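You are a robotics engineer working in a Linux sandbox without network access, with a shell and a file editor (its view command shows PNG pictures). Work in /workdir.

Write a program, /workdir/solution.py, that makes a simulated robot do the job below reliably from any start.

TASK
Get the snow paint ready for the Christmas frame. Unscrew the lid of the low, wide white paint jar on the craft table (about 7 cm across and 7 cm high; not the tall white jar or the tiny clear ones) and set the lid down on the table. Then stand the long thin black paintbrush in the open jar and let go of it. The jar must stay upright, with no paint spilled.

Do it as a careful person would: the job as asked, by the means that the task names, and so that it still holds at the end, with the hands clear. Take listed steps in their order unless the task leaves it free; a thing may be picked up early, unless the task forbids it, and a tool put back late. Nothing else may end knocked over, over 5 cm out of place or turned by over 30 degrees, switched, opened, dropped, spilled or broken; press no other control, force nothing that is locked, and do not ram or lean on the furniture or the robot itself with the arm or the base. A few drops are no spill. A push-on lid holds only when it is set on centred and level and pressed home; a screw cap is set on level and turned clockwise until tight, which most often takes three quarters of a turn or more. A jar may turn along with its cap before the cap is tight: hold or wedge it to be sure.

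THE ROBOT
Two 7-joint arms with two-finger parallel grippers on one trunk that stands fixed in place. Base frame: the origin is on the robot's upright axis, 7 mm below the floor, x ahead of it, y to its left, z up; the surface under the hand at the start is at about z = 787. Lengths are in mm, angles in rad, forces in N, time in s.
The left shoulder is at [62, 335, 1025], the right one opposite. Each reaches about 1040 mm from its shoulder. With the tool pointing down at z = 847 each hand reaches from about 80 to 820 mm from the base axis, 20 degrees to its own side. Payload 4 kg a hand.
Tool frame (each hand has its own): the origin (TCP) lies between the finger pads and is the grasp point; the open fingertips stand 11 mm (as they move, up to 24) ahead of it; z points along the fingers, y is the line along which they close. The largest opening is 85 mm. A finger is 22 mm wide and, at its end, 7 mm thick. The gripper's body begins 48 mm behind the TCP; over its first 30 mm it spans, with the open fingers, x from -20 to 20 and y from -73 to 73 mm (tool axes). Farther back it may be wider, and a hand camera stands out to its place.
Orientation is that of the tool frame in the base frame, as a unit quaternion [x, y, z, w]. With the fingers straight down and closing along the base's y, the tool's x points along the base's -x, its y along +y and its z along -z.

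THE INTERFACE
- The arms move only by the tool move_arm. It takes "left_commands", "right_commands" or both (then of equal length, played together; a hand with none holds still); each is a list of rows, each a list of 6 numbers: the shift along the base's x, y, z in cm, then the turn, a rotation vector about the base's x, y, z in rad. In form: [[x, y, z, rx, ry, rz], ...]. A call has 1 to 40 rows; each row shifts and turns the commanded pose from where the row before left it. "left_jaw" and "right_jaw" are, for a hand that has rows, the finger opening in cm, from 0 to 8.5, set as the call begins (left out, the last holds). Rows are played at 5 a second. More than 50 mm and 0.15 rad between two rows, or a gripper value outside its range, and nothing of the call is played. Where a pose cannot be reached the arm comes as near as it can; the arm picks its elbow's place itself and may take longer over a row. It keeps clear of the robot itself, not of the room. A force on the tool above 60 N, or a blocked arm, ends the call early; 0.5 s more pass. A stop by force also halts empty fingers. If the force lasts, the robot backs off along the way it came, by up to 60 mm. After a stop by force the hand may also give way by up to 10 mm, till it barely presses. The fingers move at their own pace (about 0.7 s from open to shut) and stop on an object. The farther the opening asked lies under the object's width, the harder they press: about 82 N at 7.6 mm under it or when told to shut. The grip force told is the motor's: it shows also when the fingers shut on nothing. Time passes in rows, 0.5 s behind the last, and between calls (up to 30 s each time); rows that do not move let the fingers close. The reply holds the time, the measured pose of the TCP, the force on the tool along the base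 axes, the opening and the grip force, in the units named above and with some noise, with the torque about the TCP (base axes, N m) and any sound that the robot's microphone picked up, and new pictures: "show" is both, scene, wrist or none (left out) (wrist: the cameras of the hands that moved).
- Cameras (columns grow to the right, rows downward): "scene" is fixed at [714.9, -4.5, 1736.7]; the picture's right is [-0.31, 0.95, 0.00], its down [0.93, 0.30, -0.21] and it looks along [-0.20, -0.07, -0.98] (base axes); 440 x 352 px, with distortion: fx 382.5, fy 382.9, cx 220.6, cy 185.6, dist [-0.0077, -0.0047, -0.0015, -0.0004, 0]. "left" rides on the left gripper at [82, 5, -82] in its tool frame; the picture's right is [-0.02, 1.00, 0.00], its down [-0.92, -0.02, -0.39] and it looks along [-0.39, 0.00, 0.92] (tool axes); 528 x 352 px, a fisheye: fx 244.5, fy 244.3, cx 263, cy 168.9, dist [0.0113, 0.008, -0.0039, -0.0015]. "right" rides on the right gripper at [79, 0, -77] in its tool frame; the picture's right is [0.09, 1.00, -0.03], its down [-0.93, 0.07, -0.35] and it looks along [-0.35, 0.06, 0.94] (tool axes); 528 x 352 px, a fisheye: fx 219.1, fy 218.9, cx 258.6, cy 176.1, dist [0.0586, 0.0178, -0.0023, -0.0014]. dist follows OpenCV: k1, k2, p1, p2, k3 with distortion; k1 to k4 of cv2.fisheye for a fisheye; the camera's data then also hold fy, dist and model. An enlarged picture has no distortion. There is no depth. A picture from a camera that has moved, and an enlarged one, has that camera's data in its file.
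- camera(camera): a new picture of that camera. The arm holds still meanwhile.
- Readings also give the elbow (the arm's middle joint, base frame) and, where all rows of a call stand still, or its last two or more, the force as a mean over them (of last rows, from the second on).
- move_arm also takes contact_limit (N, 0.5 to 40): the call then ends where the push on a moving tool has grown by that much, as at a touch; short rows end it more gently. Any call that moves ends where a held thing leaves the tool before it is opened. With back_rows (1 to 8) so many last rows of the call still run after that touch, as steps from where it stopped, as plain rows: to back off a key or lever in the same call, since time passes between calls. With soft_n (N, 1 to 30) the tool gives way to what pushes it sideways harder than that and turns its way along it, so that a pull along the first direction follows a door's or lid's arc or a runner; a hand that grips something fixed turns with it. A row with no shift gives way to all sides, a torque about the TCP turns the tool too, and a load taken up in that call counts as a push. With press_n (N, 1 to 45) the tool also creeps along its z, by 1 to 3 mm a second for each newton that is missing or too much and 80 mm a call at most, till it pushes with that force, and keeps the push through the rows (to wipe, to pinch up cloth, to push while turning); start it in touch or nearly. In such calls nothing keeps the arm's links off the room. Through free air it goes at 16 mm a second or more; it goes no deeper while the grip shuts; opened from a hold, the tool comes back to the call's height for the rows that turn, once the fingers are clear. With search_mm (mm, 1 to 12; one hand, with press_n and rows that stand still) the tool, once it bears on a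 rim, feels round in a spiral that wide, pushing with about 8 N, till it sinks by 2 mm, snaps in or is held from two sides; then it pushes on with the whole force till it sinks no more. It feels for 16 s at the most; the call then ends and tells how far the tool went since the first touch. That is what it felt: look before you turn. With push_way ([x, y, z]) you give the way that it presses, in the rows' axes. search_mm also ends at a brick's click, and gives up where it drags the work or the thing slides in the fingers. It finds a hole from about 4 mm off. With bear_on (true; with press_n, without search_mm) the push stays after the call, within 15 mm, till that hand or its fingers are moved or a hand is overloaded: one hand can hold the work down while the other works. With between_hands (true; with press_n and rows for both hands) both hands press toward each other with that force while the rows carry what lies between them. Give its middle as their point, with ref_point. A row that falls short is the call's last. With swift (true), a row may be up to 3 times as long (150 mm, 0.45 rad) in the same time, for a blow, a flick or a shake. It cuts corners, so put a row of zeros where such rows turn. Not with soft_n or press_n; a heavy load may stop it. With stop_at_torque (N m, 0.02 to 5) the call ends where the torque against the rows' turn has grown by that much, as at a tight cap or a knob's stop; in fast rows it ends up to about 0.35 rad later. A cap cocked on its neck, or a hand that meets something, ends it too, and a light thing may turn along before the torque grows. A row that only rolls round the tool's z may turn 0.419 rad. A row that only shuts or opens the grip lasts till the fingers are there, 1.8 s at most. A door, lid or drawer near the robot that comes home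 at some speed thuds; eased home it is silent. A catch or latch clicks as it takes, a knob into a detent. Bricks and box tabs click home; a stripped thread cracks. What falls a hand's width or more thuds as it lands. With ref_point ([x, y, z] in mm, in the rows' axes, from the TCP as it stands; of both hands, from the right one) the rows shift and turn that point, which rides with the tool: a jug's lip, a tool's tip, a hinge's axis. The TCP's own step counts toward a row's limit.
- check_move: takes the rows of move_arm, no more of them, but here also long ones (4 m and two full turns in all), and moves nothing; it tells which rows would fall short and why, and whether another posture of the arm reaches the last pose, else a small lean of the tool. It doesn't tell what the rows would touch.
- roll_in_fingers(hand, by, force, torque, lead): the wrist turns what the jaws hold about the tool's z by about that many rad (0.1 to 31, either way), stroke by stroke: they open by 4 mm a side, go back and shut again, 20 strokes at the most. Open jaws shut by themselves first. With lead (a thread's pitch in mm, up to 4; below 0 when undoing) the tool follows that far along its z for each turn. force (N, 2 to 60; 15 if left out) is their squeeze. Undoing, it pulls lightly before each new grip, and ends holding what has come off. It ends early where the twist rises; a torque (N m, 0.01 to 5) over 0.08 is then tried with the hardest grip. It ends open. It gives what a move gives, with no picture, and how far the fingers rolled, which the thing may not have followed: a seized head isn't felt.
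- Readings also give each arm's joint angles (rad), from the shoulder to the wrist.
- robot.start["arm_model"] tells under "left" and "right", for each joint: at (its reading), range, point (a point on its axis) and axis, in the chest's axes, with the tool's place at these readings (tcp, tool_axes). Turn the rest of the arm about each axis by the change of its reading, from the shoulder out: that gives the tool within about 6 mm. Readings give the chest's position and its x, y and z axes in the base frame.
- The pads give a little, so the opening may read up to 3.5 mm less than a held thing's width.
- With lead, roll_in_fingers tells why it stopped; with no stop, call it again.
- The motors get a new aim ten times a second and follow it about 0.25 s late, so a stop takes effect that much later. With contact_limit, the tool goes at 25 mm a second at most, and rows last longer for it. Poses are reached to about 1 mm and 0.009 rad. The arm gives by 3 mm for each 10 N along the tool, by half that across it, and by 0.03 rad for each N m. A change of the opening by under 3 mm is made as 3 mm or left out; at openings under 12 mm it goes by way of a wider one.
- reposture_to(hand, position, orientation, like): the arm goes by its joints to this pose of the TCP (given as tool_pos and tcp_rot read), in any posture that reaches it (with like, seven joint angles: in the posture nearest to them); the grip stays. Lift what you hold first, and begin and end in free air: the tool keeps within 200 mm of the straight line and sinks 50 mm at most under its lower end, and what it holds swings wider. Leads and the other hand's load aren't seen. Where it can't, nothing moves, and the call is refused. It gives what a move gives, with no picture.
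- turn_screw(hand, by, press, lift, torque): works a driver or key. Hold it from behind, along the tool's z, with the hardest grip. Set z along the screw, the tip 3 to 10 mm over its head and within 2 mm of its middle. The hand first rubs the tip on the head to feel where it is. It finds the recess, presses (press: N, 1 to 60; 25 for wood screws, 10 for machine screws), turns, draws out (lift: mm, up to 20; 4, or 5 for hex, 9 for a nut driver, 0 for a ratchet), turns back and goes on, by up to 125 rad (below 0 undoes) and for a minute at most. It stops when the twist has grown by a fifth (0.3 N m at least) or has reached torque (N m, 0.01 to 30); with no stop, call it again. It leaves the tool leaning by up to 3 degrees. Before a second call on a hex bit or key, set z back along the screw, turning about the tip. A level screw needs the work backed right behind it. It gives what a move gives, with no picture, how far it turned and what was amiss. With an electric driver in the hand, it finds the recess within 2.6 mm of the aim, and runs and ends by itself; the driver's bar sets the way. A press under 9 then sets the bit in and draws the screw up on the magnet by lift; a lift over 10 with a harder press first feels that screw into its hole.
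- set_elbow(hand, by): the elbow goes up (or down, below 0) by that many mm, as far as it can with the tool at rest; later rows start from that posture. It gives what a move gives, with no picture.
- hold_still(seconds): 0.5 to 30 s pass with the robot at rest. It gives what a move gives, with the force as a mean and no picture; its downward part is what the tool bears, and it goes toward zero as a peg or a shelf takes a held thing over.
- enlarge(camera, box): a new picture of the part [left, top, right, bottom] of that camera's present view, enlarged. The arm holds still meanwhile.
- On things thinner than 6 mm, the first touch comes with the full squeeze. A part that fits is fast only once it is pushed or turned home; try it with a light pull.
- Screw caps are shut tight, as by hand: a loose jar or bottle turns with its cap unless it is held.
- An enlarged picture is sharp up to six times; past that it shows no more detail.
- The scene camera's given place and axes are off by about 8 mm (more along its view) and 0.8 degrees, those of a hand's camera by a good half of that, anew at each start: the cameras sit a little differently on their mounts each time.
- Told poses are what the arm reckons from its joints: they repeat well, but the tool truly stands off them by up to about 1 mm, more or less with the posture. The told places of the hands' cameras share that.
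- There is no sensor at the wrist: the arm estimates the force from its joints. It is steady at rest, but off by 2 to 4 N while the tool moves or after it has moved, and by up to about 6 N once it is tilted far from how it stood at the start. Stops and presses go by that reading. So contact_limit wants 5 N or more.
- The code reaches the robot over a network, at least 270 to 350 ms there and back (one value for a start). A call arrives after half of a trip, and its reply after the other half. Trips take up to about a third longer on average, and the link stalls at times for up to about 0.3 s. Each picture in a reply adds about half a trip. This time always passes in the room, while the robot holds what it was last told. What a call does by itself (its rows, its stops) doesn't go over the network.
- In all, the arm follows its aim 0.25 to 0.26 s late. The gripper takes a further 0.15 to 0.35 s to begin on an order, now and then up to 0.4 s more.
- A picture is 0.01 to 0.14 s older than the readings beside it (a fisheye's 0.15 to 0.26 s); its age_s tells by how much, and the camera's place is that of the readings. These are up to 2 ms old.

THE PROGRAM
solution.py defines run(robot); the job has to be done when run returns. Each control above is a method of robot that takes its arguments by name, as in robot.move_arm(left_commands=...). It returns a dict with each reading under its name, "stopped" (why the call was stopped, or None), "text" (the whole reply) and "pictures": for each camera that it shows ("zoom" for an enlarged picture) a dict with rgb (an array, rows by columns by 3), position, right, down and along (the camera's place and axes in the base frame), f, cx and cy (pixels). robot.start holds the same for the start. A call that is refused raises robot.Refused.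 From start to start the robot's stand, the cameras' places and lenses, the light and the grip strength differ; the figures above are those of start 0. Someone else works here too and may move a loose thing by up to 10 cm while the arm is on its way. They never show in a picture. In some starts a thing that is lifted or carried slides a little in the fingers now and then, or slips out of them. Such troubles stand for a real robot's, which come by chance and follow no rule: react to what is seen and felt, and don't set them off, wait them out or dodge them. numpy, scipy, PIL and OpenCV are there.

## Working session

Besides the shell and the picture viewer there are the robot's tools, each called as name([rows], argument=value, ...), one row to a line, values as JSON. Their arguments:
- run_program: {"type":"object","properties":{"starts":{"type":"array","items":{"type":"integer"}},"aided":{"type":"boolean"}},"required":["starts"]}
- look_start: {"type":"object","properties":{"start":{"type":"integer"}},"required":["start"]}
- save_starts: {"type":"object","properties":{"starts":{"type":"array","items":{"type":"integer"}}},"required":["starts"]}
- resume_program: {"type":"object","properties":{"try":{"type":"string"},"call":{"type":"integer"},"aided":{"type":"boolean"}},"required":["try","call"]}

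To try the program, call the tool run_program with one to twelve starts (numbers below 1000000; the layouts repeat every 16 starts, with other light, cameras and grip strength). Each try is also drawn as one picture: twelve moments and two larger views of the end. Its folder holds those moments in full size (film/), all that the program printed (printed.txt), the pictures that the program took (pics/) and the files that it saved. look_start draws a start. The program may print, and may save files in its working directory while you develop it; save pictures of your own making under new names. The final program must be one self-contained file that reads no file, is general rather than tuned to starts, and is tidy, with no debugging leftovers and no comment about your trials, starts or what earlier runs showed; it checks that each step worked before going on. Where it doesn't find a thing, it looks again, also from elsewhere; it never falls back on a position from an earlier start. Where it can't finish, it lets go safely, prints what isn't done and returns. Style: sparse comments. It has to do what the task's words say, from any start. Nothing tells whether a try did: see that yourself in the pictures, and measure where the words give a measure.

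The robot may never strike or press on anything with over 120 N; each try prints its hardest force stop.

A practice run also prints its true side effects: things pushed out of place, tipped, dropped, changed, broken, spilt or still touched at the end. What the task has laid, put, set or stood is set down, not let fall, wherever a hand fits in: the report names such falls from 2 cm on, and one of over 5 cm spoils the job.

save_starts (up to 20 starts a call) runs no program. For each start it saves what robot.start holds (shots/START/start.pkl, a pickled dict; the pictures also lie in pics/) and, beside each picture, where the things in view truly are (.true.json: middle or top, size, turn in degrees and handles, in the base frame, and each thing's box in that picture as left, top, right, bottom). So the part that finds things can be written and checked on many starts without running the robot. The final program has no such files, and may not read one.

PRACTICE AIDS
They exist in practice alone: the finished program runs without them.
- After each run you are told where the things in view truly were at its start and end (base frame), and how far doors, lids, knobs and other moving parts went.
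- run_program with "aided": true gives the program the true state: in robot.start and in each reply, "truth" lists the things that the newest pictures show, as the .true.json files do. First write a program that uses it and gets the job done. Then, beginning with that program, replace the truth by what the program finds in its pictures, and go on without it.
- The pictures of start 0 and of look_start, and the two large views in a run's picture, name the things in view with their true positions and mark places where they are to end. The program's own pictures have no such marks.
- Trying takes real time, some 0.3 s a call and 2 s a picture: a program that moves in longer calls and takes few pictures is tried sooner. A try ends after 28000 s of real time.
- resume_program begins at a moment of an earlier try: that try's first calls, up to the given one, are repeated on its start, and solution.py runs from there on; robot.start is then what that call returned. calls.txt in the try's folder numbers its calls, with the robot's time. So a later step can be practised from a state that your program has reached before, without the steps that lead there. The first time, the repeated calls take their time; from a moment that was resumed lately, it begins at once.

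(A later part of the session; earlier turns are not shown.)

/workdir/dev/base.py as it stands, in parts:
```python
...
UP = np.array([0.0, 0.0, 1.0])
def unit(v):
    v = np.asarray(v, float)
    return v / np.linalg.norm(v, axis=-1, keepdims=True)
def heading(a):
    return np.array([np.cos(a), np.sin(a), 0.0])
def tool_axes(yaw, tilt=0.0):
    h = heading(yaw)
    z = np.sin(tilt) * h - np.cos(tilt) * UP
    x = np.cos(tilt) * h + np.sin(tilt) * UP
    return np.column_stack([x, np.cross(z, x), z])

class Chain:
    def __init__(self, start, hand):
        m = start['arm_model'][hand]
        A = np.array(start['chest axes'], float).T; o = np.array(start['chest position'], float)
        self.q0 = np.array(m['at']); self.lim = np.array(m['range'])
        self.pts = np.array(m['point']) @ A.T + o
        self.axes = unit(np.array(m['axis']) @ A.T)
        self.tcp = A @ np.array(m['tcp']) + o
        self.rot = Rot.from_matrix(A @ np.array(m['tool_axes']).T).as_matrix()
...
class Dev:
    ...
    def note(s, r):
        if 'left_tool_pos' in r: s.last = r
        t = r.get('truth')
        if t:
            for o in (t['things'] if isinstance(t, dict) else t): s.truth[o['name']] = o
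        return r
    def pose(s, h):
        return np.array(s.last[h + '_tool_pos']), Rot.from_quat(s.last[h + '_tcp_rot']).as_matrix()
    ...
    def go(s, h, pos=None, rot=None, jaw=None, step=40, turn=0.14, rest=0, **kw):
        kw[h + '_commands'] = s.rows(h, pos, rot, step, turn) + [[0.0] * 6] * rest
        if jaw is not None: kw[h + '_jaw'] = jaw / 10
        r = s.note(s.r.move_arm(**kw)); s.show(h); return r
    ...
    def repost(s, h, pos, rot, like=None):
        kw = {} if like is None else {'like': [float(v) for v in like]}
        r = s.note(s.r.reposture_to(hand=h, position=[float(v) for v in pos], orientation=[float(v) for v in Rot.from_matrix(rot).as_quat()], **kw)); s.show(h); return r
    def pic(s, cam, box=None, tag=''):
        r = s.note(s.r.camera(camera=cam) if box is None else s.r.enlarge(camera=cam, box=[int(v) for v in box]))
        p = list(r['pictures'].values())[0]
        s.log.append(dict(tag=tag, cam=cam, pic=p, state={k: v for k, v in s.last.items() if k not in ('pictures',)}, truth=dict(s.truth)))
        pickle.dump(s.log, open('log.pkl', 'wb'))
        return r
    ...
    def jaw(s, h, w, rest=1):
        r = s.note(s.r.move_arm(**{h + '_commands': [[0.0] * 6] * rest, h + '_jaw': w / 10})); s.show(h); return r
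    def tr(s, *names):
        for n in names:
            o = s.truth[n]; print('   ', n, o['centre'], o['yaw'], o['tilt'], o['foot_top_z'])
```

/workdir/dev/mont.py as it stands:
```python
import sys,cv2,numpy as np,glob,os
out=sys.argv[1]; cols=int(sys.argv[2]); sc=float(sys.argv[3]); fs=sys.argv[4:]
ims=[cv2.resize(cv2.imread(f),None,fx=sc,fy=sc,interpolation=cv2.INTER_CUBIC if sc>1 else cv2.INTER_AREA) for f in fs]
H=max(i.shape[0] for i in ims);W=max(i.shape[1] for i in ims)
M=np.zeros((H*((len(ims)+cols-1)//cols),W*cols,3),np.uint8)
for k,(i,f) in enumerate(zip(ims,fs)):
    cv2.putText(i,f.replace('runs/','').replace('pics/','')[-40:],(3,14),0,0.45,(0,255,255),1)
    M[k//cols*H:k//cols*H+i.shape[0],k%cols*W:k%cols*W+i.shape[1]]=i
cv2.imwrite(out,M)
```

resume_program(try="007_start0", call=103, aided=true)

```text
start 0: the program ran to its end; ended at 249 s after 46 calls; force stops 0; side effects: none; picture: runs/008_start0/film.png
truly, at the start (base frame, mm): snow paint jar middle [584.0, -137.0, 816.0], turned -105.0 degrees; fine paintbrush middle [786.0, 32.0, 791.0], turned 17.0 degrees; snow paint jar lid middle [584.0, -137.0, 846.0], turned -105.0 degrees; clear wrapper middle [725.0, 60.0, 793.0], its own corners [[691.0, 67.0, 788.0], [696.0, 42.0, 788.0], [757.0, 59.0, 788.0], [755.0, 74.0, 788.0]], 72% lying open; soft dusting brush middle [599.0, -309.0, 793.0], turned -94.0 degrees
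truly, at the end (base frame, mm): snow paint jar middle [583.0, -138.0, 816.0], turned -106.0 degrees; fine paintbrush middle [547.0, -154.0, 861.0], turned 27.0 degrees; snow paint jar lid middle [475.0, -207.0, 795.0], turned -32.0 degrees; soft dusting brush middle [599.0, -309.0, 793.0], turned -94.0 degrees; clear wrapper middle [725.0, 60.0, 793.0], its own corners [[691.0, 67.0, 788.0], [696.0, 42.0, 788.0], [757.0, 59.0, 788.0], [755.0, 74.0, 788.0]], 72% lying open; flat paintbrush middle [672.0, -322.0, 792.0], turned -87.0 degrees; fox card middle [697.0, 350.0, 788.0], turned -83.0 degrees; paste spatula middle [805.0, -27.0, 795.0], turned -152.0 degrees; small sorting dish middle [715.0, -163.0, 800.0], turned -78.0 degrees; sponge middle [761.0, -400.0, 804.0]; Christmas frame middle [859.0, 198.0, 802.0], turned -92.0 degrees; frosted paper sprig middle [774.0, 385.0, 788.0], turned 40.0 degrees; paper deer cutout middle [795.0, 365.0, 788.0], turned 18.0 degrees; paper leaf middle [827.0, 380.0, 788.0], turned -135.0 degrees; paper hat cutout middle [753.0, 465.0, 788.0], turned 96.0 degrees
0.1, 0.21, -0.02] open 6.5 80.0 q [0.393, 0.709, -0.271, 1.52, 0.974, 0.398, -1.058] stop None
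right t 217.8 [518.1, -172.9, 997.4] F [1.9, -0.8, -0.2] M [0.16, 0.44, -0.23] open 6.5 80.1 q [0.075, 0.812, -0.686, 0.998, 0.433, 1.813, -0.143] stop None
    fine paintbrush [519.0, -172.0, 950.0] 30.0 60 [870.0, 1029.0]
right t 222.2 [536.1, -162.7, 961.4] F [0.0, 0.3, 1.4] M [-0.04, -0.03, -0.08] open 6.5 80.3 q [0.105, 0.883, -0.661, 0.97, 0.454, 1.768, -0.141] stop None
    fine paintbrush [537.0, -162.0, 914.0] 30.0 60 [835.0, 994.0]
    snow paint jar [583.0, -138.0, 816.0] -106.0 0 [787.0, 844.0]
expected [ 537.20157664 -162.50821758  913.36860088]
right t 225.2 [546.8, -156.2, 940.3] F [-1.3, -0.3, 0.4] M [0.0, -0.15, -0.07] open 6.5 80.2 q [0.126, 0.934, -0.644, 0.932, 0.464, 1.758, -0.136] stop None
    fine paintbrush [547.0, -156.0, 893.0] 30.0 60 [813.0, 972.0]
    snow paint jar [583.0, -138.0, 816.0] -106.0 0 [787.0, 844.0]
expected [ 548.25423904 -156.55502521  891.74920787]
right t 227.7 [554.5, -153.2, 926.9] F [-0.2, -0.6, -0.2] M [0.0, 0.07, -0.13] open 6.5 80.6 q [0.127, 0.97, -0.663, 0.908, 0.492, 1.756, -0.141] stop None
    fine paintbrush [555.0, -153.0, 880.0] 30.0 60 [800.0, 959.0]
    snow paint jar [583.0, -138.0, 816.0] -106.0 0 [787.0, 844.0]
expected [ 554.88583649 -152.98310979  878.77757206]
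right t 229.9 [558.3, -150.7, 918.8] F [0.0, 0.3, 1.9] M [0.01, 0.0, -0.15] open 6.5 80.3 q [0.131, 0.981, -0.66, 0.909, 0.496, 1.735, -0.145] stop None
    fine paintbrush [559.0, -150.0, 871.0] 30.0 60 [792.0, 950.0]
    snow paint jar [583.0, -138.0, 816.0] -106.0 0 [787.0, 844.0]
expected [ 559.30690145 -150.60183284  870.12981485]
right t 232.8 [558.2, -150.7, 918.8] F [-0.2, 0.4, 2.0] M [0.01, 0.0, -0.15] open 13.9 0.1 q [0.131, 0.981, -0.66, 0.909, 0.496, 1.735, -0.145] stop None
    fine paintbrush [547.0, -154.0, 861.0] 27.0 44 [801.0, 922.0]
right t 235.6 [558.2, -150.7, 918.8] F [-0.2, 0.4, 1.9] M [0.01, -0.01, -0.16] open 60.9 0.0 q [0.131, 0.981, -0.66, 0.909, 0.496, 1.735, -0.145] stop None
right t 237.8 [576.1, -141.0, 975.5] F [0.6, -1.2, -1.1] M [0.06, 0.27, -0.33] open 60.9 0.0 q [0.206, 1.0, -0.634, 0.641, 0.497, 1.941, -0.073] stop None
    fine paintbrush [547.0, -154.0, 861.0] 27.0 44 [801.0, 922.0]
right t 241.6 [450.9, -300.1, 1000.2] F [0.4, -0.5, -0.8] M [0.03, 0.22, -0.31] open 60.9 0.1 q [-0.269, 0.585, -0.731, 1.421, 0.4, 1.628, 0.009] stop None
    fine paintbrush [547.0, -154.0, 861.0] 27.0 44 [801.0, 922.0]
```

```bash
cd /workdir; D=$(ls -d runs/* | tail -1); echo $D; cat $D/printed.txt | sed 's/ M \[[^]]*\]//; s/ stop None//; s/snow paint //; s/, /,/g' | cut -c1-170 | head -100;  F=($(ls $D/pics/*.png | grep -v /000_)); python3 dev/mont.py v/a.png 5 0.72 ${F[@]: -25}
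```

```text
runs/008_start0
left t 196.6 [480.1,129.9,897.5] F [-0.5,1.8,-1.2] open 84.8 0.1 q [-0.244,0.841,-0.166,2.532,0.927,-1.248,0.274]
right t 199.2 [717.3,10.1,912.6] F [1.0,1.1,1.1] open 29.9 0.0 q [0.367,0.785,-0.316,1.421,1.009,0.435,-1.038]
right t 201.5 [747.0,19.4,841.6] F [0.6,-0.2,0.1] open 29.9 0.0 q [0.424,0.932,-0.194,1.351,1.07,0.312,-1.131]
right t 203.1 [744.7,21.0,818.7] F [0.6,1.1,-0.8] open 29.9 0.0 q [0.45,0.962,-0.15,1.354,1.084,0.276,-1.171]
right t 206.1 [745.4,19.6,812.5] F [-0.6,1.9,1.6] open 29.9 0.1 q [0.461,0.972,-0.131,1.351,1.082,0.271,-1.187] stop stopped in row 11 (right hand): the force on the tool
touch [-0.43480457 -0.12026743 -1.05573034]
right t 207.1 [745.4,19.9,813.6] F [0.5,1.2,0.3] open 29.9 0.1 q [0.454,0.97,-0.141,1.353,1.082,0.269,-1.175]
right t 208.9 [745.4,19.8,814.1] F [1.5,1.6,-0.2] open 6.5 80.3 q [0.454,0.969,-0.14,1.353,1.082,0.269,-1.175]
right t 210.9 [745.6,19.3,843.8] F [0.2,2.7,-0.7] open 6.5 80.1 q [0.41,0.93,-0.222,1.34,1.037,0.339,-1.086]
    fine paintbrush [786.0,32.0,820.0] 18.0 9 [816.0,824.0]
right t 214.3 [688.3,2.9,923.4] F [1.5,0.4,-1.0] open 6.5 80.0 q [0.393,0.709,-0.271,1.52,0.974,0.398,-1.058]
right t 217.8 [518.1,-172.9,997.4] F [1.9,-0.8,-0.2] open 6.5 80.1 q [0.075,0.812,-0.686,0.998,0.433,1.813,-0.143]
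    fine paintbrush [519.0,-172.0,950.0] 30.0 60 [870.0,1029.0]
right t 222.2 [536.1,-162.7,961.4] F [0.0,0.3,1.4] open 6.5 80.3 q [0.105,0.883,-0.661,0.97,0.454,1.768,-0.141]
    fine paintbrush [537.0,-162.0,914.0] 30.0 60 [835.0,994.0]
    jar [583.0,-138.0,816.0] -106.0 0 [787.0,844.0]
expected [ 537.20157664 -162.50821758  913.36860088]
right t 225.2 [546.8,-156.2,940.3] F [-1.3,-0.3,0.4] open 6.5 80.2 q [0.126,0.934,-0.644,0.932,0.464,1.758,-0.136]
    fine paintbrush [547.0,-156.0,893.0] 30.0 60 [813.0,972.0]
    jar [583.0,-138.0,816.0] -106.0 0 [787.0,844.0]
expected [ 548.25423904 -156.55502521  891.74920787]
right t 227.7 [554.5,-153.2,926.9] F [-0.2,-0.6,-0.2] open 6.5 80.6 q [0.127,0.97,-0.663,0.908,0.492,1.756,-0.141]
    fine paintbrush [555.0,-153.0,880.0] 30.0 60 [800.0,959.0]
    jar [583.0,-138.0,816.0] -106.0 0 [787.0,844.0]
expected [ 554.88583649 -152.98310979  878.77757206]
right t 229.9 [558.3,-150.7,918.8] F [0.0,0.3,1.9] open 6.5 80.3 q [0.131,0.981,-0.66,0.909,0.496,1.735,-0.145]
    fine paintbrush [559.0,-150.0,871.0] 30.0 60 [792.0,950.0]
    jar [583.0,-138.0,816.0] -106.0 0 [787.0,844.0]
expected [ 559.30690145 -150.60183284  870.12981485]
right t 232.8 [558.2,-150.7,918.8] F [-0.2,0.4,2.0] open 13.9 0.1 q [0.131,0.981,-0.66,0.909,0.496,1.735,-0.145]
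    fine paintbrush [547.0,-154.0,861.0] 27.0 44 [801.0,922.0]
right t 235.6 [558.2,-150.7,918.8] F [-0.2,0.4,1.9] open 60.9 0.0 q [0.131,0.981,-0.66,0.909,0.496,1.735,-0.145]
right t 237.8 [576.1,-141.0,975.5] F [0.6,-1.2,-1.1] open 60.9 0.0 q [0.206,1.0,-0.634,0.641,0.497,1.941,-0.073]
    fine paintbrush [547.0,-154.0,861.0] 27.0 44 [801.0,922.0]
right t 241.6 [450.9,-300.1,1000.2] F [0.4,-0.5,-0.8] open 60.9 0.1 q [-0.269,0.585,-0.731,1.421,0.4,1.628,0.009]
    fine paintbrush [547.0,-154.0,861.0] 27.0 44 [801.0,922.0]
```

View /workdir/v/a.png

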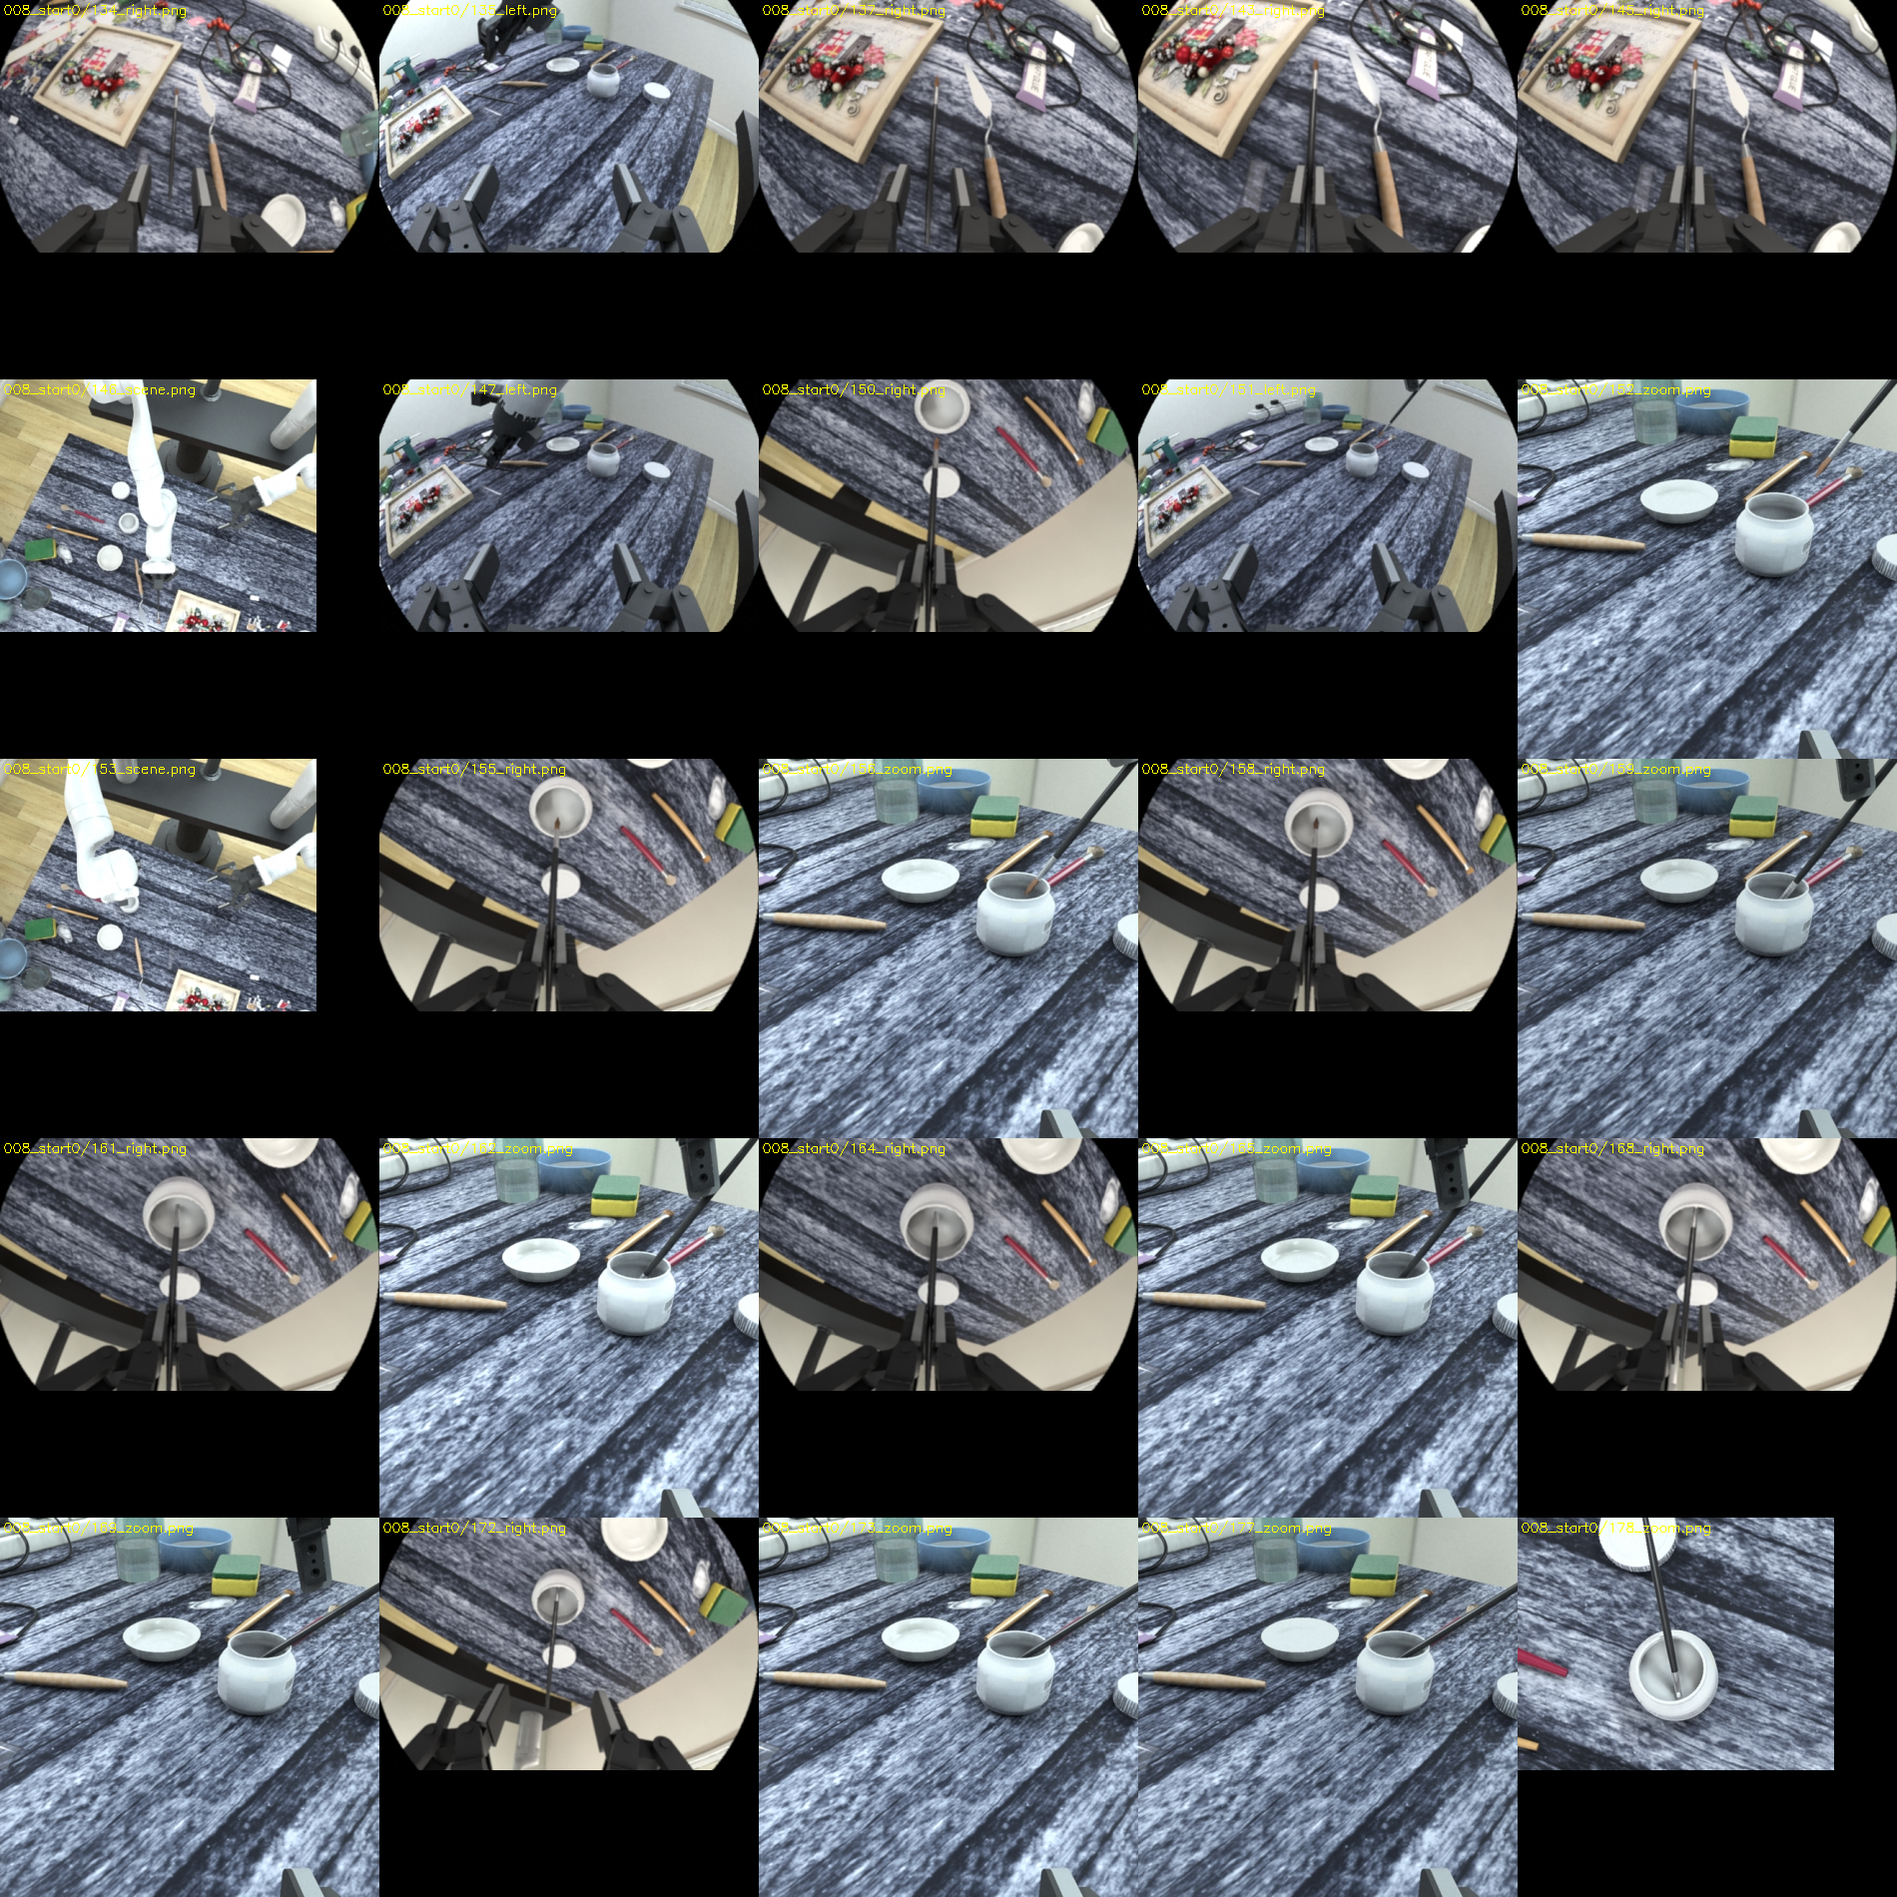

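```bash
cd /workdir; grep -n "21[4-9]" runs/008_start0/calls.txt | head; cat > dev/e5.py <<'EOF'
LEAN = 15
def run(robot):
    d = Dev(robot)
    d.note(robot.hold_still(seconds=0.5))
    tz = 787.3
    J = np.array([583.3, -137.8, tz])
    tilt = np.radians(40)
    R0 = tool_axes(np.radians(17), tilt); p0 = np.array([745.4, 19.8, 814.1])
    tip = R0.T @ (np.array([786, 32, tz + 3.3]) + 90 * heading(np.radians(17)) - p0); ax = R0.T @ heading(np.radians(17))
    lean = np.radians(LEAN); yaw2 = 0.5
    R1 = tool_axes(yaw2, tilt - np.pi / 2 + lean); a = R1 @ ax
    rim = J + 57 * UP - (25 - 4 / np.cos(lean)) * heading(yaw2)
    T = rim + a * 53.5 / np.cos(lean)
    d.go('right', T - 90 * a - R1 @ tip + 10 * heading(yaw2), R1, step=20, turn=0.1)
    d.go('right', T - 10 * a - R1 @ tip + 3 * heading(yaw2), R1, step=10)
    d.go('right', T - R1 @ tip, R1, step=2)
    d.pic('left', [170, 40, 370, 240]); d.tr('fine paintbrush', 'snow paint jar'); print('expected', T - 90 * a)
    d.jaw('right', 14); d.pic('left', [170, 40, 370, 240]); d.tr('fine paintbrush')
    d.jaw('right', 60)
    d.go('right', d.pose('right')[0] + 30 * R1[:, 0] - 50 * R1[:, 2], step=10)
    d.pic('left', [170, 40, 370, 240]); d.tr('fine paintbrush')
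    for k in range(2):
        robot.hold_still(seconds=20)
        d.pic('left', [170, 40, 370, 240]); d.tr('fine paintbrush')
EOF
cat dev/base.py dev/e5.py > solution.py
```

```text
121:121 214.3 s move_arm
122:122 217.8 s move_arm
123:123 218.1 s camera
124:124 218.6 s camera
125:125 219.1 s enlarge
126:126 219.6 s camera
```

resume_program(try="008_start0", call=122, aided=true)

```text
start 0: the program ran to its end; ended at 275 s after 14 calls; force stops 0; side effects: none; picture: runs/009_start0/film.png
truly, at the start (base frame, mm): snow paint jar middle [584.0, -137.0, 816.0], turned -105.0 degrees; fine paintbrush middle [786.0, 32.0, 791.0], turned 17.0 degrees; snow paint jar lid middle [584.0, -137.0, 846.0], turned -105.0 degrees; clear wrapper middle [725.0, 60.0, 793.0], its own corners [[691.0, 67.0, 788.0], [696.0, 42.0, 788.0], [757.0, 59.0, 788.0], [755.0, 74.0, 788.0]], 72% lying open; soft dusting brush middle [599.0, -309.0, 793.0], turned -94.0 degrees
truly, at the end (base frame, mm): snow paint jar middle [583.0, -138.0, 816.0], turned -106.0 degrees; fine paintbrush middle [549.0, -155.0, 861.0], turned 30.0 degrees; snow paint jar lid middle [475.0, -207.0, 795.0], turned -32.0 degrees; small sorting dish middle [715.0, -163.0, 800.0], turned -78.0 degrees; soft dusting brush middle [599.0, -309.0, 793.0], turned -94.0 degrees; clear wrapper middle [725.0, 60.0, 793.0], its own corners [[691.0, 67.0, 788.0], [696.0, 42.0, 788.0], [757.0, 59.0, 788.0], [755.0, 74.0, 788.0]], 72% lying open; flat paintbrush middle [672.0, -322.0, 792.0], turned -87.0 degrees; paste spatula middle [805.0, -27.0, 795.0], turned -152.0 degrees; fox card middle [697.0, 350.0, 788.0], turned -83.0 degrees; sponge middle [761.0, -400.0, 804.0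]; Christmas frame middle [859.0, 198.0, 802.0], turned -92.0 degrees; frosted paper sprig middle [774.0, 385.0, 788.0], turned 40.0 degrees; paper deer cutout middle [795.0, 365.0, 788.0], turned 18.0 degrees; brush water jar middle [909.0, -342.0, 833.0], turned -96.0 degrees; craft glue tube middle [944.0, -64.0, 797.0], turned 86.0 degrees; paper leaf middle [827.0, 380.0, 788.0], turned -135.0 degrees
right t 220.6 [538.1, -162.4, 1004.8] F [-1.4, -1.4, -0.9] M [0.13, -0.01, -0.24] open 6.5 80.4 q [0.316, 0.927, -0.19, 0.653, 0.188, 2.051, 0.082] stop None
right t 221.9 [542.4, -160.0, 994.1] F [0.1, -0.9, 0.7] M [0.16, 0.09, -0.23] open 6.5 80.5 q [0.431, 0.946, 0.202, 0.641, -0.063, 2.046, 0.215] stop None
right t 225.8 [552.4, -154.7, 976.1] F [-1.3, -0.8, 1.4] M [0.1, -0.23, -0.15] open 6.5 80.3 q [0.382, 1.004, 0.031, 0.576, 0.047, 2.058, 0.152] stop None
    fine paintbrush [546.0, -158.0, 929.0] 31.0 69 [844.0, 1014.0]
    snow paint jar [583.0, -138.0, 816.0] -106.0 0 [787.0, 844.0]
expected [ 557.13283331 -152.09518832  877.73332437]
right t 228.2 [552.3, -154.7, 976.4] F [-1.3, -0.8, 1.4] M [0.1, -0.21, -0.15] open 13.9 0.2 q [0.384, 1.004, 0.031, 0.576, 0.047, 2.058, 0.152] stop None
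    fine paintbrush [549.0, -155.0, 861.0] 30.0 41 [800.0, 922.0]
right t 230.4 [552.3, -154.7, 976.4] F [-1.3, -0.8, 1.4] M [0.1, -0.23, -0.14] open 60.9 0.1 q [0.384, 1.004, 0.031, 0.576, 0.047, 2.058, 0.152] stop None
right t 231.8 [559.3, -151.8, 980.0] F [-0.2, 0.5, -1.7] M [-0.04, 0.12, -0.16] open 60.9 0.0 q [0.457, 0.998, 0.323, 0.572, -0.155, 2.047, 0.243] stop None
    fine paintbrush [549.0, -155.0, 861.0] 30.0 41 [800.0, 922.0]
    fine paintbrush [549.0, -155.0, 861.0] 30.0 41 [800.0, 922.0]
    fine paintbrush [549.0, -155.0, 861.0] 30.0 41 [800.0, 922.0]
```

```bash
cd /workdir; sed -i 's/^LEAN = .*/LEAN = 25/' solution.py
```

```text
(no output)
```

resume_program(try="008_start0", call=122, aided=true)

```text
start 0: the program ran to its end; ended at 274 s after 14 calls; force stops 0; side effects: none; picture: runs/010_start0/film.png
truly, at the start (base frame, mm): snow paint jar middle [584.0, -137.0, 816.0], turned -105.0 degrees; fine paintbrush middle [786.0, 32.0, 791.0], turned 17.0 degrees; snow paint jar lid middle [584.0, -137.0, 846.0], turned -105.0 degrees; clear wrapper middle [725.0, 60.0, 793.0], its own corners [[691.0, 67.0, 788.0], [696.0, 42.0, 788.0], [757.0, 59.0, 788.0], [755.0, 74.0, 788.0]], 72% lying open; soft dusting brush middle [599.0, -309.0, 793.0], turned -94.0 degrees
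truly, at the end (base frame, mm): snow paint jar middle [583.0, -138.0, 816.0], turned -106.0 degrees; fine paintbrush middle [549.0, -153.0, 860.0], turned 27.0 degrees; snow paint jar lid middle [475.0, -207.0, 795.0], turned -32.0 degrees; small sorting dish middle [715.0, -163.0, 800.0], turned -78.0 degrees; soft dusting brush middle [599.0, -309.0, 793.0], turned -94.0 degrees; paste spatula middle [805.0, -27.0, 795.0], turned -152.0 degrees; flat paintbrush middle [672.0, -322.0, 792.0], turned -87.0 degrees; clear wrapper middle [725.0, 60.0, 793.0], its own corners [[691.0, 67.0, 788.0], [696.0, 42.0, 788.0], [757.0, 59.0, 788.0], [755.0, 74.0, 788.0]], 72% lying open; fox card middle [697.0, 350.0, 788.0], turned -83.0 degrees; sponge middle [761.0, -400.0, 804.0]; Christmas frame middle [859.0, 198.0, 802.0], turned -92.0 degrees; craft glue tube middle [944.0, -64.0, 797.0], turned 86.0 degrees; brush water jar middle [909.0, -342.0, 833.0], turned -96.0 degrees; frosted paper sprig middle [774.0, 385.0, 788.0], turned 40.0 degrees; paper deer cutout middle [795.0, 365.0, 788.0], turned 18.0 degrees; small pine cone middle [964.0, -35.0, 797.0], turned -96.0 degrees
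right t 220.1 [531.8, -166.1, 1002.4] F [-0.6, 0.1, 0.9] M [-0.06, -0.06, -0.2] open 6.5 80.0 q [0.157, 0.918, -0.649, 0.778, 0.457, 1.991, -0.096] stop None
right t 222.6 [555.9, -151.7, 929.5] F [0.0, 0.6, 1.2] M [-0.08, 0.01, -0.09] open 6.5 80.4 q [0.182, 1.044, -0.642, 0.75, 0.501, 1.902, -0.11] stop None
right t 224.4 [556.8, -152.4, 920.7] F [0.4, 0.9, 2.3] M [-0.02, -0.01, -0.15] open 6.5 80.6 q [0.178, 1.051, -0.639, 0.766, 0.501, 1.88, -0.112] stop None
    fine paintbrush [553.0, -154.0, 873.0] 31.0 65 [790.0, 956.0]
    snow paint jar [583.0, -138.0, 816.0] -106.0 0 [787.0, 844.0]
expected [ 553.74769493 -153.94449784  872.36770083]
right t 226.8 [556.8, -152.5, 920.7] F [0.1, 0.5, 1.8] M [-0.03, 0.02, -0.15] open 13.9 0.2 q [0.176, 1.051, -0.639, 0.768, 0.501, 1.88, -0.112] stop None
    fine paintbrush [549.0, -153.0, 860.0] 27.0 51 [797.0, 924.0]
right t 229.2 [556.8, -152.5, 920.7] F [0.1, 0.5, 1.8] M [-0.05, 0.03, -0.14] open 60.9 0.1 q [0.176, 1.051, -0.639, 0.768, 0.501, 1.88, -0.112] stop None
right t 231.0 [586.3, -136.2, 943.8] F [0.1, -1.2, -0.6] M [0.09, 0.16, -0.4] open 60.9 0.0 q [0.332, 1.121, -0.257, 0.419, 0.262, 2.051, 0.072] stop None
    fine paintbrush [549.0, -153.0, 860.0] 27.0 51 [797.0, 924.0]
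    fine paintbrush [549.0, -153.0, 860.0] 27.0 51 [797.0, 924.0]
    fine paintbrush [549.0, -153.0, 860.0] 27.0 51 [797.0, 924.0]
```

```bash
cd /workdir; sed -i 's/^LEAN = .*/LEAN = 39/' solution.py
```

```text
(no output)
```

resume_program(try="008_start0", call=122, aided=true)

```text
start 0: the program ran to its end; ended at 274 s after 14 calls; force stops 0; side effects: none; picture: runs/011_start0/film.png
truly, at the start (base frame, mm): snow paint jar middle [584.0, -137.0, 816.0], turned -105.0 degrees; fine paintbrush middle [786.0, 32.0, 791.0], turned 17.0 degrees; snow paint jar lid middle [584.0, -137.0, 846.0], turned -105.0 degrees; clear wrapper middle [725.0, 60.0, 793.0], its own corners [[691.0, 67.0, 788.0], [696.0, 42.0, 788.0], [757.0, 59.0, 788.0], [755.0, 74.0, 788.0]], 72% lying open; soft dusting brush middle [599.0, -309.0, 793.0], turned -94.0 degrees
truly, at the end (base frame, mm): snow paint jar middle [583.0, -138.0, 816.0], turned -106.0 degrees; fine paintbrush middle [554.0, -153.0, 859.0], turned 31.0 degrees; snow paint jar lid middle [475.0, -207.0, 795.0], turned -32.0 degrees; small sorting dish middle [715.0, -163.0, 800.0], turned -78.0 degrees; soft dusting brush middle [599.0, -309.0, 793.0], turned -94.0 degrees; paste spatula middle [805.0, -27.0, 795.0], turned -152.0 degrees; flat paintbrush middle [672.0, -322.0, 792.0], turned -87.0 degrees; clear wrapper middle [725.0, 60.0, 793.0], its own corners [[691.0, 67.0, 788.0], [696.0, 42.0, 788.0], [757.0, 59.0, 788.0], [755.0, 74.0, 788.0]], 72% lying open; fox card middle [697.0, 350.0, 788.0], turned -83.0 degrees; sponge middle [761.0, -400.0, 804.0]; Christmas frame middle [859.0, 198.0, 802.0], turned -92.0 degrees; craft glue tube middle [944.0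, -64.0, 797.0], turned 86.0 degrees; brush water jar middle [909.0, -342.0, 833.0], turned -96.0 degrees; frosted paper sprig middle [774.0, 385.0, 788.0], turned 40.0 degrees; paper deer cutout middle [795.0, 365.0, 788.0], turned 18.0 degrees; small pine cone middle [964.0, -35.0, 797.0], turned -96.0 degrees
right t 220.3 [505.5, -180.2, 977.7] F [1.4, 0.1, 1.0] M [0.06, 0.33, -0.18] open 6.5 80.4 q [-0.042, 0.686, -0.728, 1.286, 0.414, 1.522, -0.169] stop None
right t 222.8 [543.3, -158.7, 915.9] F [0.4, -0.1, 1.7] M [0.01, -0.01, -0.07] open 6.5 80.5 q [0.026, 0.833, -0.691, 1.213, 0.482, 1.456, -0.192] stop None
right t 224.8 [547.6, -157.4, 909.4] F [-0.3, 0.5, 1.3] M [-0.07, -0.01, -0.03] open 6.5 80.2 q [0.031, 0.848, -0.686, 1.204, 0.487, 1.447, -0.19] stop None
    fine paintbrush [555.0, -154.0, 862.0] 30.0 51 [790.0, 934.0]
    snow paint jar [583.0, -138.0, 816.0] -106.0 0 [787.0, 844.0]
expected [ 554.19203342 -153.70175462  860.74313653]
right t 226.8 [547.5, -157.7, 909.6] F [-0.1, 0.7, 0.7] M [-0.14, 0.02, -0.18] open 13.9 0.1 q [0.024, 0.848, -0.689, 1.206, 0.482, 1.445, -0.185] stop None
    fine paintbrush [554.0, -153.0, 859.0] 31.0 49 [789.0, 929.0]
right t 228.9 [547.6, -157.7, 909.6] F [-0.1, 0.6, 0.7] M [-0.12, 0.02, -0.19] open 60.9 0.0 q [0.024, 0.848, -0.689, 1.206, 0.482, 1.445, -0.185] stop None
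right t 231.0 [581.7, -140.1, 951.8] F [1.0, -0.1, 0.7] M [-0.01, 0.14, -0.24] open 60.9 0.1 q [0.105, 0.895, -0.668, 0.935, 0.478, 1.635, -0.126] stop None
    fine paintbrush [554.0, -153.0, 859.0] 31.0 49 [789.0, 929.0]
    fine paintbrush [554.0, -153.0, 859.0] 31.0 49 [789.0, 929.0]
    fine paintbrush [554.0, -153.0, 859.0] 31.0 49 [789.0, 929.0]
```

```bash
cd /workdir; sed -i 's/^LEAN = .*/LEAN = 8/; s/yaw2 = 0.5/yaw2 = 2.8/; s/53.5 \/ np.cos/54.5 \/ np.cos/; s/25 - 4 \//25 - 3.3 \//' solution.py
```

```text
(no output)
```

resume_program(try="008_start0", call=122, aided=true)

```text
start 0: the program ran to its end; ended at 279 s after 14 calls; force stops 0; side effects: none; picture: runs/012_start0/film.png
truly, at the start (base frame, mm): snow paint jar middle [584.0, -137.0, 816.0], turned -105.0 degrees; fine paintbrush middle [786.0, 32.0, 791.0], turned 17.0 degrees; snow paint jar lid middle [584.0, -137.0, 846.0], turned -105.0 degrees; clear wrapper middle [725.0, 60.0, 793.0], its own corners [[691.0, 67.0, 788.0], [696.0, 42.0, 788.0], [757.0, 59.0, 788.0], [755.0, 74.0, 788.0]], 72% lying open; soft dusting brush middle [599.0, -309.0, 793.0], turned -94.0 degrees
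truly, at the end (base frame, mm): snow paint jar middle [583.0, -138.0, 816.0], turned -106.0 degrees; fine paintbrush middle [620.0, -149.0, 861.0], turned 169.0 degrees; snow paint jar lid middle [475.0, -207.0, 795.0], turned -32.0 degrees; small sorting dish middle [715.0, -163.0, 800.0], turned -78.0 degrees; soft dusting brush middle [599.0, -309.0, 793.0], turned -94.0 degrees; paste spatula middle [805.0, -27.0, 795.0], turned -152.0 degrees; clear wrapper middle [725.0, 60.0, 793.0], its own corners [[691.0, 67.0, 788.0], [696.0, 42.0, 788.0], [757.0, 59.0, 788.0], [755.0, 74.0, 788.0]], 72% lying open; flat paintbrush middle [672.0, -322.0, 792.0], turned -87.0 degrees; fox card middle [697.0, 350.0, 788.0], turned -83.0 degrees; sponge middle [761.0, -400.0, 804.0]; Christmas frame middle [859.0, 198.0, 802.0], turned -92.0 degrees; frosted paper sprig middle [774.0, 385.0, 788.0], turned 40.0 degrees; paper deer cutout middle [795.0, 365.0, 788.0], turned 18.0 degrees; craft glue tube middle [944.0, -64.0, 797.0], turned 86.0 degrees; paper leaf middle [827.0, 380.0, 788.0], turned -135.0 degrees; paper hat cutout middle [753.0, 465.0, 788.0], turned 96.0 degrees
right t 224.7 [594.3, -141.3, 1013.7] F [-0.7, 0.3, -0.8] M [0.04, -0.06, -0.02] open 6.5 80.4 q [0.009, 0.597, -0.99, 1.721, 1.342, 1.206, 1.314] stop None
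right t 227.2 [590.4, -140.2, 933.7] F [0.7, 0.4, 0.8] M [0.18, 0.26, 0.05] open 6.5 80.5 q [0.077, 0.71, -0.901, 1.845, 1.513, 1.155, 1.063] stop None
right t 229.0 [591.8, -141.2, 925.3] F [0.3, -0.3, 5.2] M [0.18, 0.41, 0.13] open 6.5 80.3 q [0.077, 0.724, -0.892, 1.85, 1.525, 1.145, 1.063] stop None
    fine paintbrush [608.0, -148.0, 881.0] 168.0 82 [791.0, 970.0]
    snow paint jar [584.0, -138.0, 816.0] -106.0 1 [787.0, 846.0]
expected [ 608.30061911 -146.6884659   878.92412619]
right t 231.4 [591.9, -141.9, 924.4] F [-0.1, 0.5, 0.7] M [0.09, 0.22, -0.04] open 13.9 0.2 q [0.072, 0.724, -0.894, 1.852, 1.527, 1.138, 1.059] stop None
    fine paintbrush [620.0, -149.0, 861.0] 169.0 42 [801.0, 922.0]
right t 233.8 [591.9, -141.9, 924.3] F [-0.1, 0.5, 0.7] M [0.11, 0.22, -0.03] open 60.9 0.1 q [0.072, 0.724, -0.894, 1.852, 1.527, 1.14, 1.059] stop None
right t 235.8 [539.3, -122.9, 941.6] F [2.6, -0.4, 0.3] M [0.28, 0.4, -0.1] open 60.9 0.2 q [0.133, 0.656, -0.946, 1.925, 1.452, 1.204, 0.984] stop None
    fine paintbrush [620.0, -149.0, 861.0] 169.0 42 [801.0, 922.0]
    fine paintbrush [620.0, -149.0, 861.0] 169.0 42 [801.0, 922.0]
    fine paintbrush [620.0, -149.0, 861.0] 169.0 42 [801.0, 922.0]
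```

```bash
cd /workdir; cat > dev/spy.py <<'EOF'

class Spy:
    """Development wrapper: logs calls, pictures and truth."""
    def __init__(s, robot):
        import pickle
        s._r = robot; s.start = robot.start; s.Refused = robot.Refused
        s._f = open('pics.pkl', 'wb'); s._t = open('trace.txt', 'w'); s._truth = {}; s._n = 0; s._last = robot.start; s._pk = pickle
        s._note('start', {}, robot.start)
    def _note(s, name, kw, r):
        if 'left_tool_pos' in r: s._last = r
        line = f"{s._n} {name} t={s._last['time']}"
        for h in ('left', 'right'):
            if name != 'check_move' and (h + '_commands' in kw or kw.get('hand') == h):
                line += f" {h[0].upper()} {r[h+'_tool_pos']} F{r[h+'_contact_force']} Mz{r[h+'_moment'][2]} o{r[h+'_opening']} g{r[h+'_grasp_force']} q{[round(v,1) for v in r[h+'_joint angles']]}"
        if name in ('camera', 'enlarge'): line += f" {kw}"
        if name == 'check_move': line += ' ' + r['text'][:150].replace('\n', '|')
        if r['stopped']: line += ' STOP ' + r['stopped'][:110]
        for k in r:
            if 'sound' in k or 'heard' in k: line += f' {k}:{r[k]}'
        print(line.replace(', ', ','), file=s._t)
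        for o in r.get('truth') or []:
            old = s._truth.get(o['name'])
            if old is None or max(abs(a - b) for a, b in zip(old['ref'], o['centre'])) > 1.5 or abs(old.get('yaw', 0) - o.get('yaw', 0)) > 3:
                if old is not None or 'snow' in o['name'] or 'fine' in o['name']:
                    print('      TRUTH', o['name'], o['centre'], o.get('yaw'), o.get('tilt'), o.get('foot_top_z'), file=s._t)
                ref = o['centre']
            else: ref = old['ref']
            s._truth[o['name']] = dict(o, ref=ref, n=s._n)
        for c, p in r['pictures'].items():
            s._pk.dump(dict(n=s._n, cam=kw.get('camera', c), pic=p, truth=dict(s._truth), state={k: v for k, v in s._last.items() if k.startswith(('left', 'right', 'time'))}), s._f)
        s._f.flush(); s._t.flush()
    def say(s, *a):
        print('   #', *a, file=s._t); s._t.flush()
    def __getattr__(s, name):
        def call(**kw):
            s._n += 1
            try: r = getattr(s._r, name)(**kw)
            except s.Refused as e:
                print(s._n, name, 'REFUSED', e, file=s._t); raise
            s._note(name, kw, r)
            return r
        return call
EOF
cat > dev/e6.py <<'EOF'
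def run(robot):
    robot = Spy(robot)
    Dev.show = lambda s, h: None
    d = Dev(robot)
    def pic(cam, box=None):
        r = d.note(robot.camera(camera=cam) if box is None else robot.enlarge(camera=cam, box=[int(v) for v in box]))
        return list(r['pictures'].values())[0]
    def zoom(cam, X, rad):
        p = pic(cam)
        v = np.array([p['right'], p['down'], p['along']]) @ (X - p['position'])
        if cam == 'scene': u = v[:2] / v[2] * p['f'] + [p['cx'], p['cy']]
        else: u = unit(v[:2]) * np.arccos(unit(v)[2]) * p['f'] + [p['cx'], p['cy']]
        h = p['f'] * rad / np.linalg.norm(v); H, W = p['rgb'].shape[:2]
        u = np.clip(u, h, [W - h, H - h])
        try: return pic(cam, [u[0] - h, u[1] - h, u[0] + h, u[1] + h])
        except robot.Refused as e: print(e)
    tz = d.truth['snow paint jar']['foot_top_z'][0]
    jar = lambda: np.r_[d.truth['snow paint jar']['centre'][:2], tz]
    brush = lambda: (np.array(d.truth['fine paintbrush']['centre']), np.radians(d.truth['fine paintbrush']['yaw']))
    J = jar()
    zoom('scene', J, 170); zoom('scene', brush()[0], 115)
    for b in ([0, 140, 220, 352], [220, 140, 440, 352]): pic('scene', b)
    yaw = np.arctan2(J[1] - 335, J[0] - 62) - 0.25
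    tilt = np.radians(72)
    d.repost('right', J + 170 * UP, tool_axes(yaw), [0.1, 0.7, -0.5, 1.3, 0.4, 1.3, -1.3])
    pic('right')
    d.repost('left', jar() + 110 * UP - 150 * heading(yaw), tool_axes(yaw, tilt), [0.8, 0.95, 0.6, 2.2, 0.6, -1.5, -0.5])
    for k in range(4):
        zoom('left', jar() + 35 * UP, 70); zoom('right', jar() + 35 * UP, 70)
        J = jar()
        d.go('left', J + 45 * UP - 90 * heading(yaw), tool_axes(yaw, tilt), step=20)
        pic('left')
        if np.linalg.norm(jar() - J) < 3:
            d.go('left', J + 30 * UP - 6 * heading(yaw), step=15, contact_limit=10)
            pic('left')
            if np.linalg.norm(jar() - J) < 3: break
        d.go('left', J + 110 * UP - 150 * heading(yaw))
    d.jaw('left', 70); d.jaw('left', 60)
    A = 0.7
    d.go('right', J + 115 * UP, tool_axes(yaw - A)); pic('right')
    d.go('right', J + 71 * UP, step=10, contact_limit=10, jaw=78)
    for k in range(10):
        d.note(robot.move_arm(right_commands=[[0] * 6] + [[0, 0, 0.009, 0, 0, 0.14]] * 10, right_jaw=5.7))
        z0 = d.pose('right')[0][2]; pic('left')
        if k >= 3:
            d.note(robot.move_arm(right_commands=[[0, 0, 0.3, 0, 0, 0]] * 2 + [[0] * 6] * 2, left_commands=[[0] * 6] * 4))
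            if d.pose('right')[0][2] - z0 > 4.3: break
            d.note(robot.move_arm(right_commands=[[0, 0, -0.3, 0, 0, 0]] * 2))
        d.note(robot.move_arm(right_commands=[[0] * 6] + [[0, 0, 0, 0, 0, -0.35]] * 4, right_jaw=7.6))
    d.go('right', J + 95 * UP, step=10)
    pic('left'); pic('right')
    S = J + 115 * heading(yaw - 1.3)
    d.go('right', S + 95 * UP, step=25)
    d.go('right', S + 35 * UP, step=20)
    pic('right')
    d.go('right', S + 10 * UP, step=2, contact_limit=6)
    d.jaw('right', 85)
    d.go('right', S + 150 * UP)
    zoom('right', S, 70); zoom('right', J + 35 * UP, 70)
    d.jaw('left', 85)
    d.go('left', J + 45 * UP - 85 * heading(yaw), step=20)
    d.go('left', J + 120 * UP - 300 * heading(yaw - 0.2), tool_axes(yaw - 0.2, np.radians(80)))
    zoom('left', J + 35 * UP, 70); zoom('scene', brush()[0], 115)
    for attempt in range(3):
        for k in range(4):
            B, yb = brush(); tb = np.radians(40)
            R = tool_axes(yb, tb)
            G = B - 15 * heading(yb); G[2] = tz
            P = G - R @ np.array([-11, 0, 23.6])
            d.go('right', P + 100 * UP - 50 * heading(yb), R, jaw=60)
            zoom('right', B, 110)
            if np.linalg.norm(brush()[0] - B) > 2: continue
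            d.go('right', P + 12 * UP, R, jaw=24, step=25); pic('right')
            if np.linalg.norm(brush()[0] - B) < 2: break
            d.go('right', P + 100 * UP - 50 * heading(yb))
        d.go('right', P - 6 * UP, R, step=1.5, contact_limit=6)
        d.jaw('right', 0)
        p0, R0 = d.pose('right'); tip = R0.T @ (B + 90 * heading(yb) - p0); ax = R0.T @ heading(yb)
        d.go('right', p0 + 30 * UP, step=10)
        pic('right')
        d.go('right', p0 + 90 * UP - 60 * heading(yb), step=20); pic('right')
        lean = np.radians(38); yaw2 = yaw + 1.4; J = jar()
        R1 = tool_axes(yaw2, tb - np.pi / 2 + lean); a = R1 @ ax
        T = J + 4 * UP + 23 * heading(yaw2)
        d.go('right', T - 100 * a - R1 @ tip, R1, step=25, turn=0.1)
        pic('right'); zoom('left', T - 130 * a, 150)
        robot.say('expected', T - 190 * a)
        if d.last['right_opening'] > 2: break
        d.go('right', [450, -300, 1000], tool_axes(0.3, 0.3))
        zoom('scene', brush()[0], 115); zoom('scene', brush()[0], 115)
    c = brush()[0]; T = T - (c - (T - 190 * a))
    d.go('right', T - 60 * a + 8 * UP - R1 @ tip, R1, step=10); zoom('right', J + 35 * UP, 70); zoom('left', T - 100 * a, 150)
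    d.go('right', T - R1 @ tip, R1, step=5, contact_limit=6); pic('right')
    d.jaw('right', 14); d.jaw('right', 50)
    d.go('right', d.pose('right')[0] + 60 * UP, step=10)
    zoom('left', T - 90 * a, 130); pic('right')
    d.go('right', [450, -300, 1020], tool_axes(0.3, 0.2))
    zoom('scene', J, 150)
    print({n: (d.truth[n]['centre'], d.truth[n]['tilt'], d.truth[n]['foot_top_z']) for n in ('fine paintbrush', 'snow paint jar', 'snow paint jar lid')})
EOF
cat dev/base.py dev/spy.py dev/e6.py > solution.py
```

```text
(no output)
```

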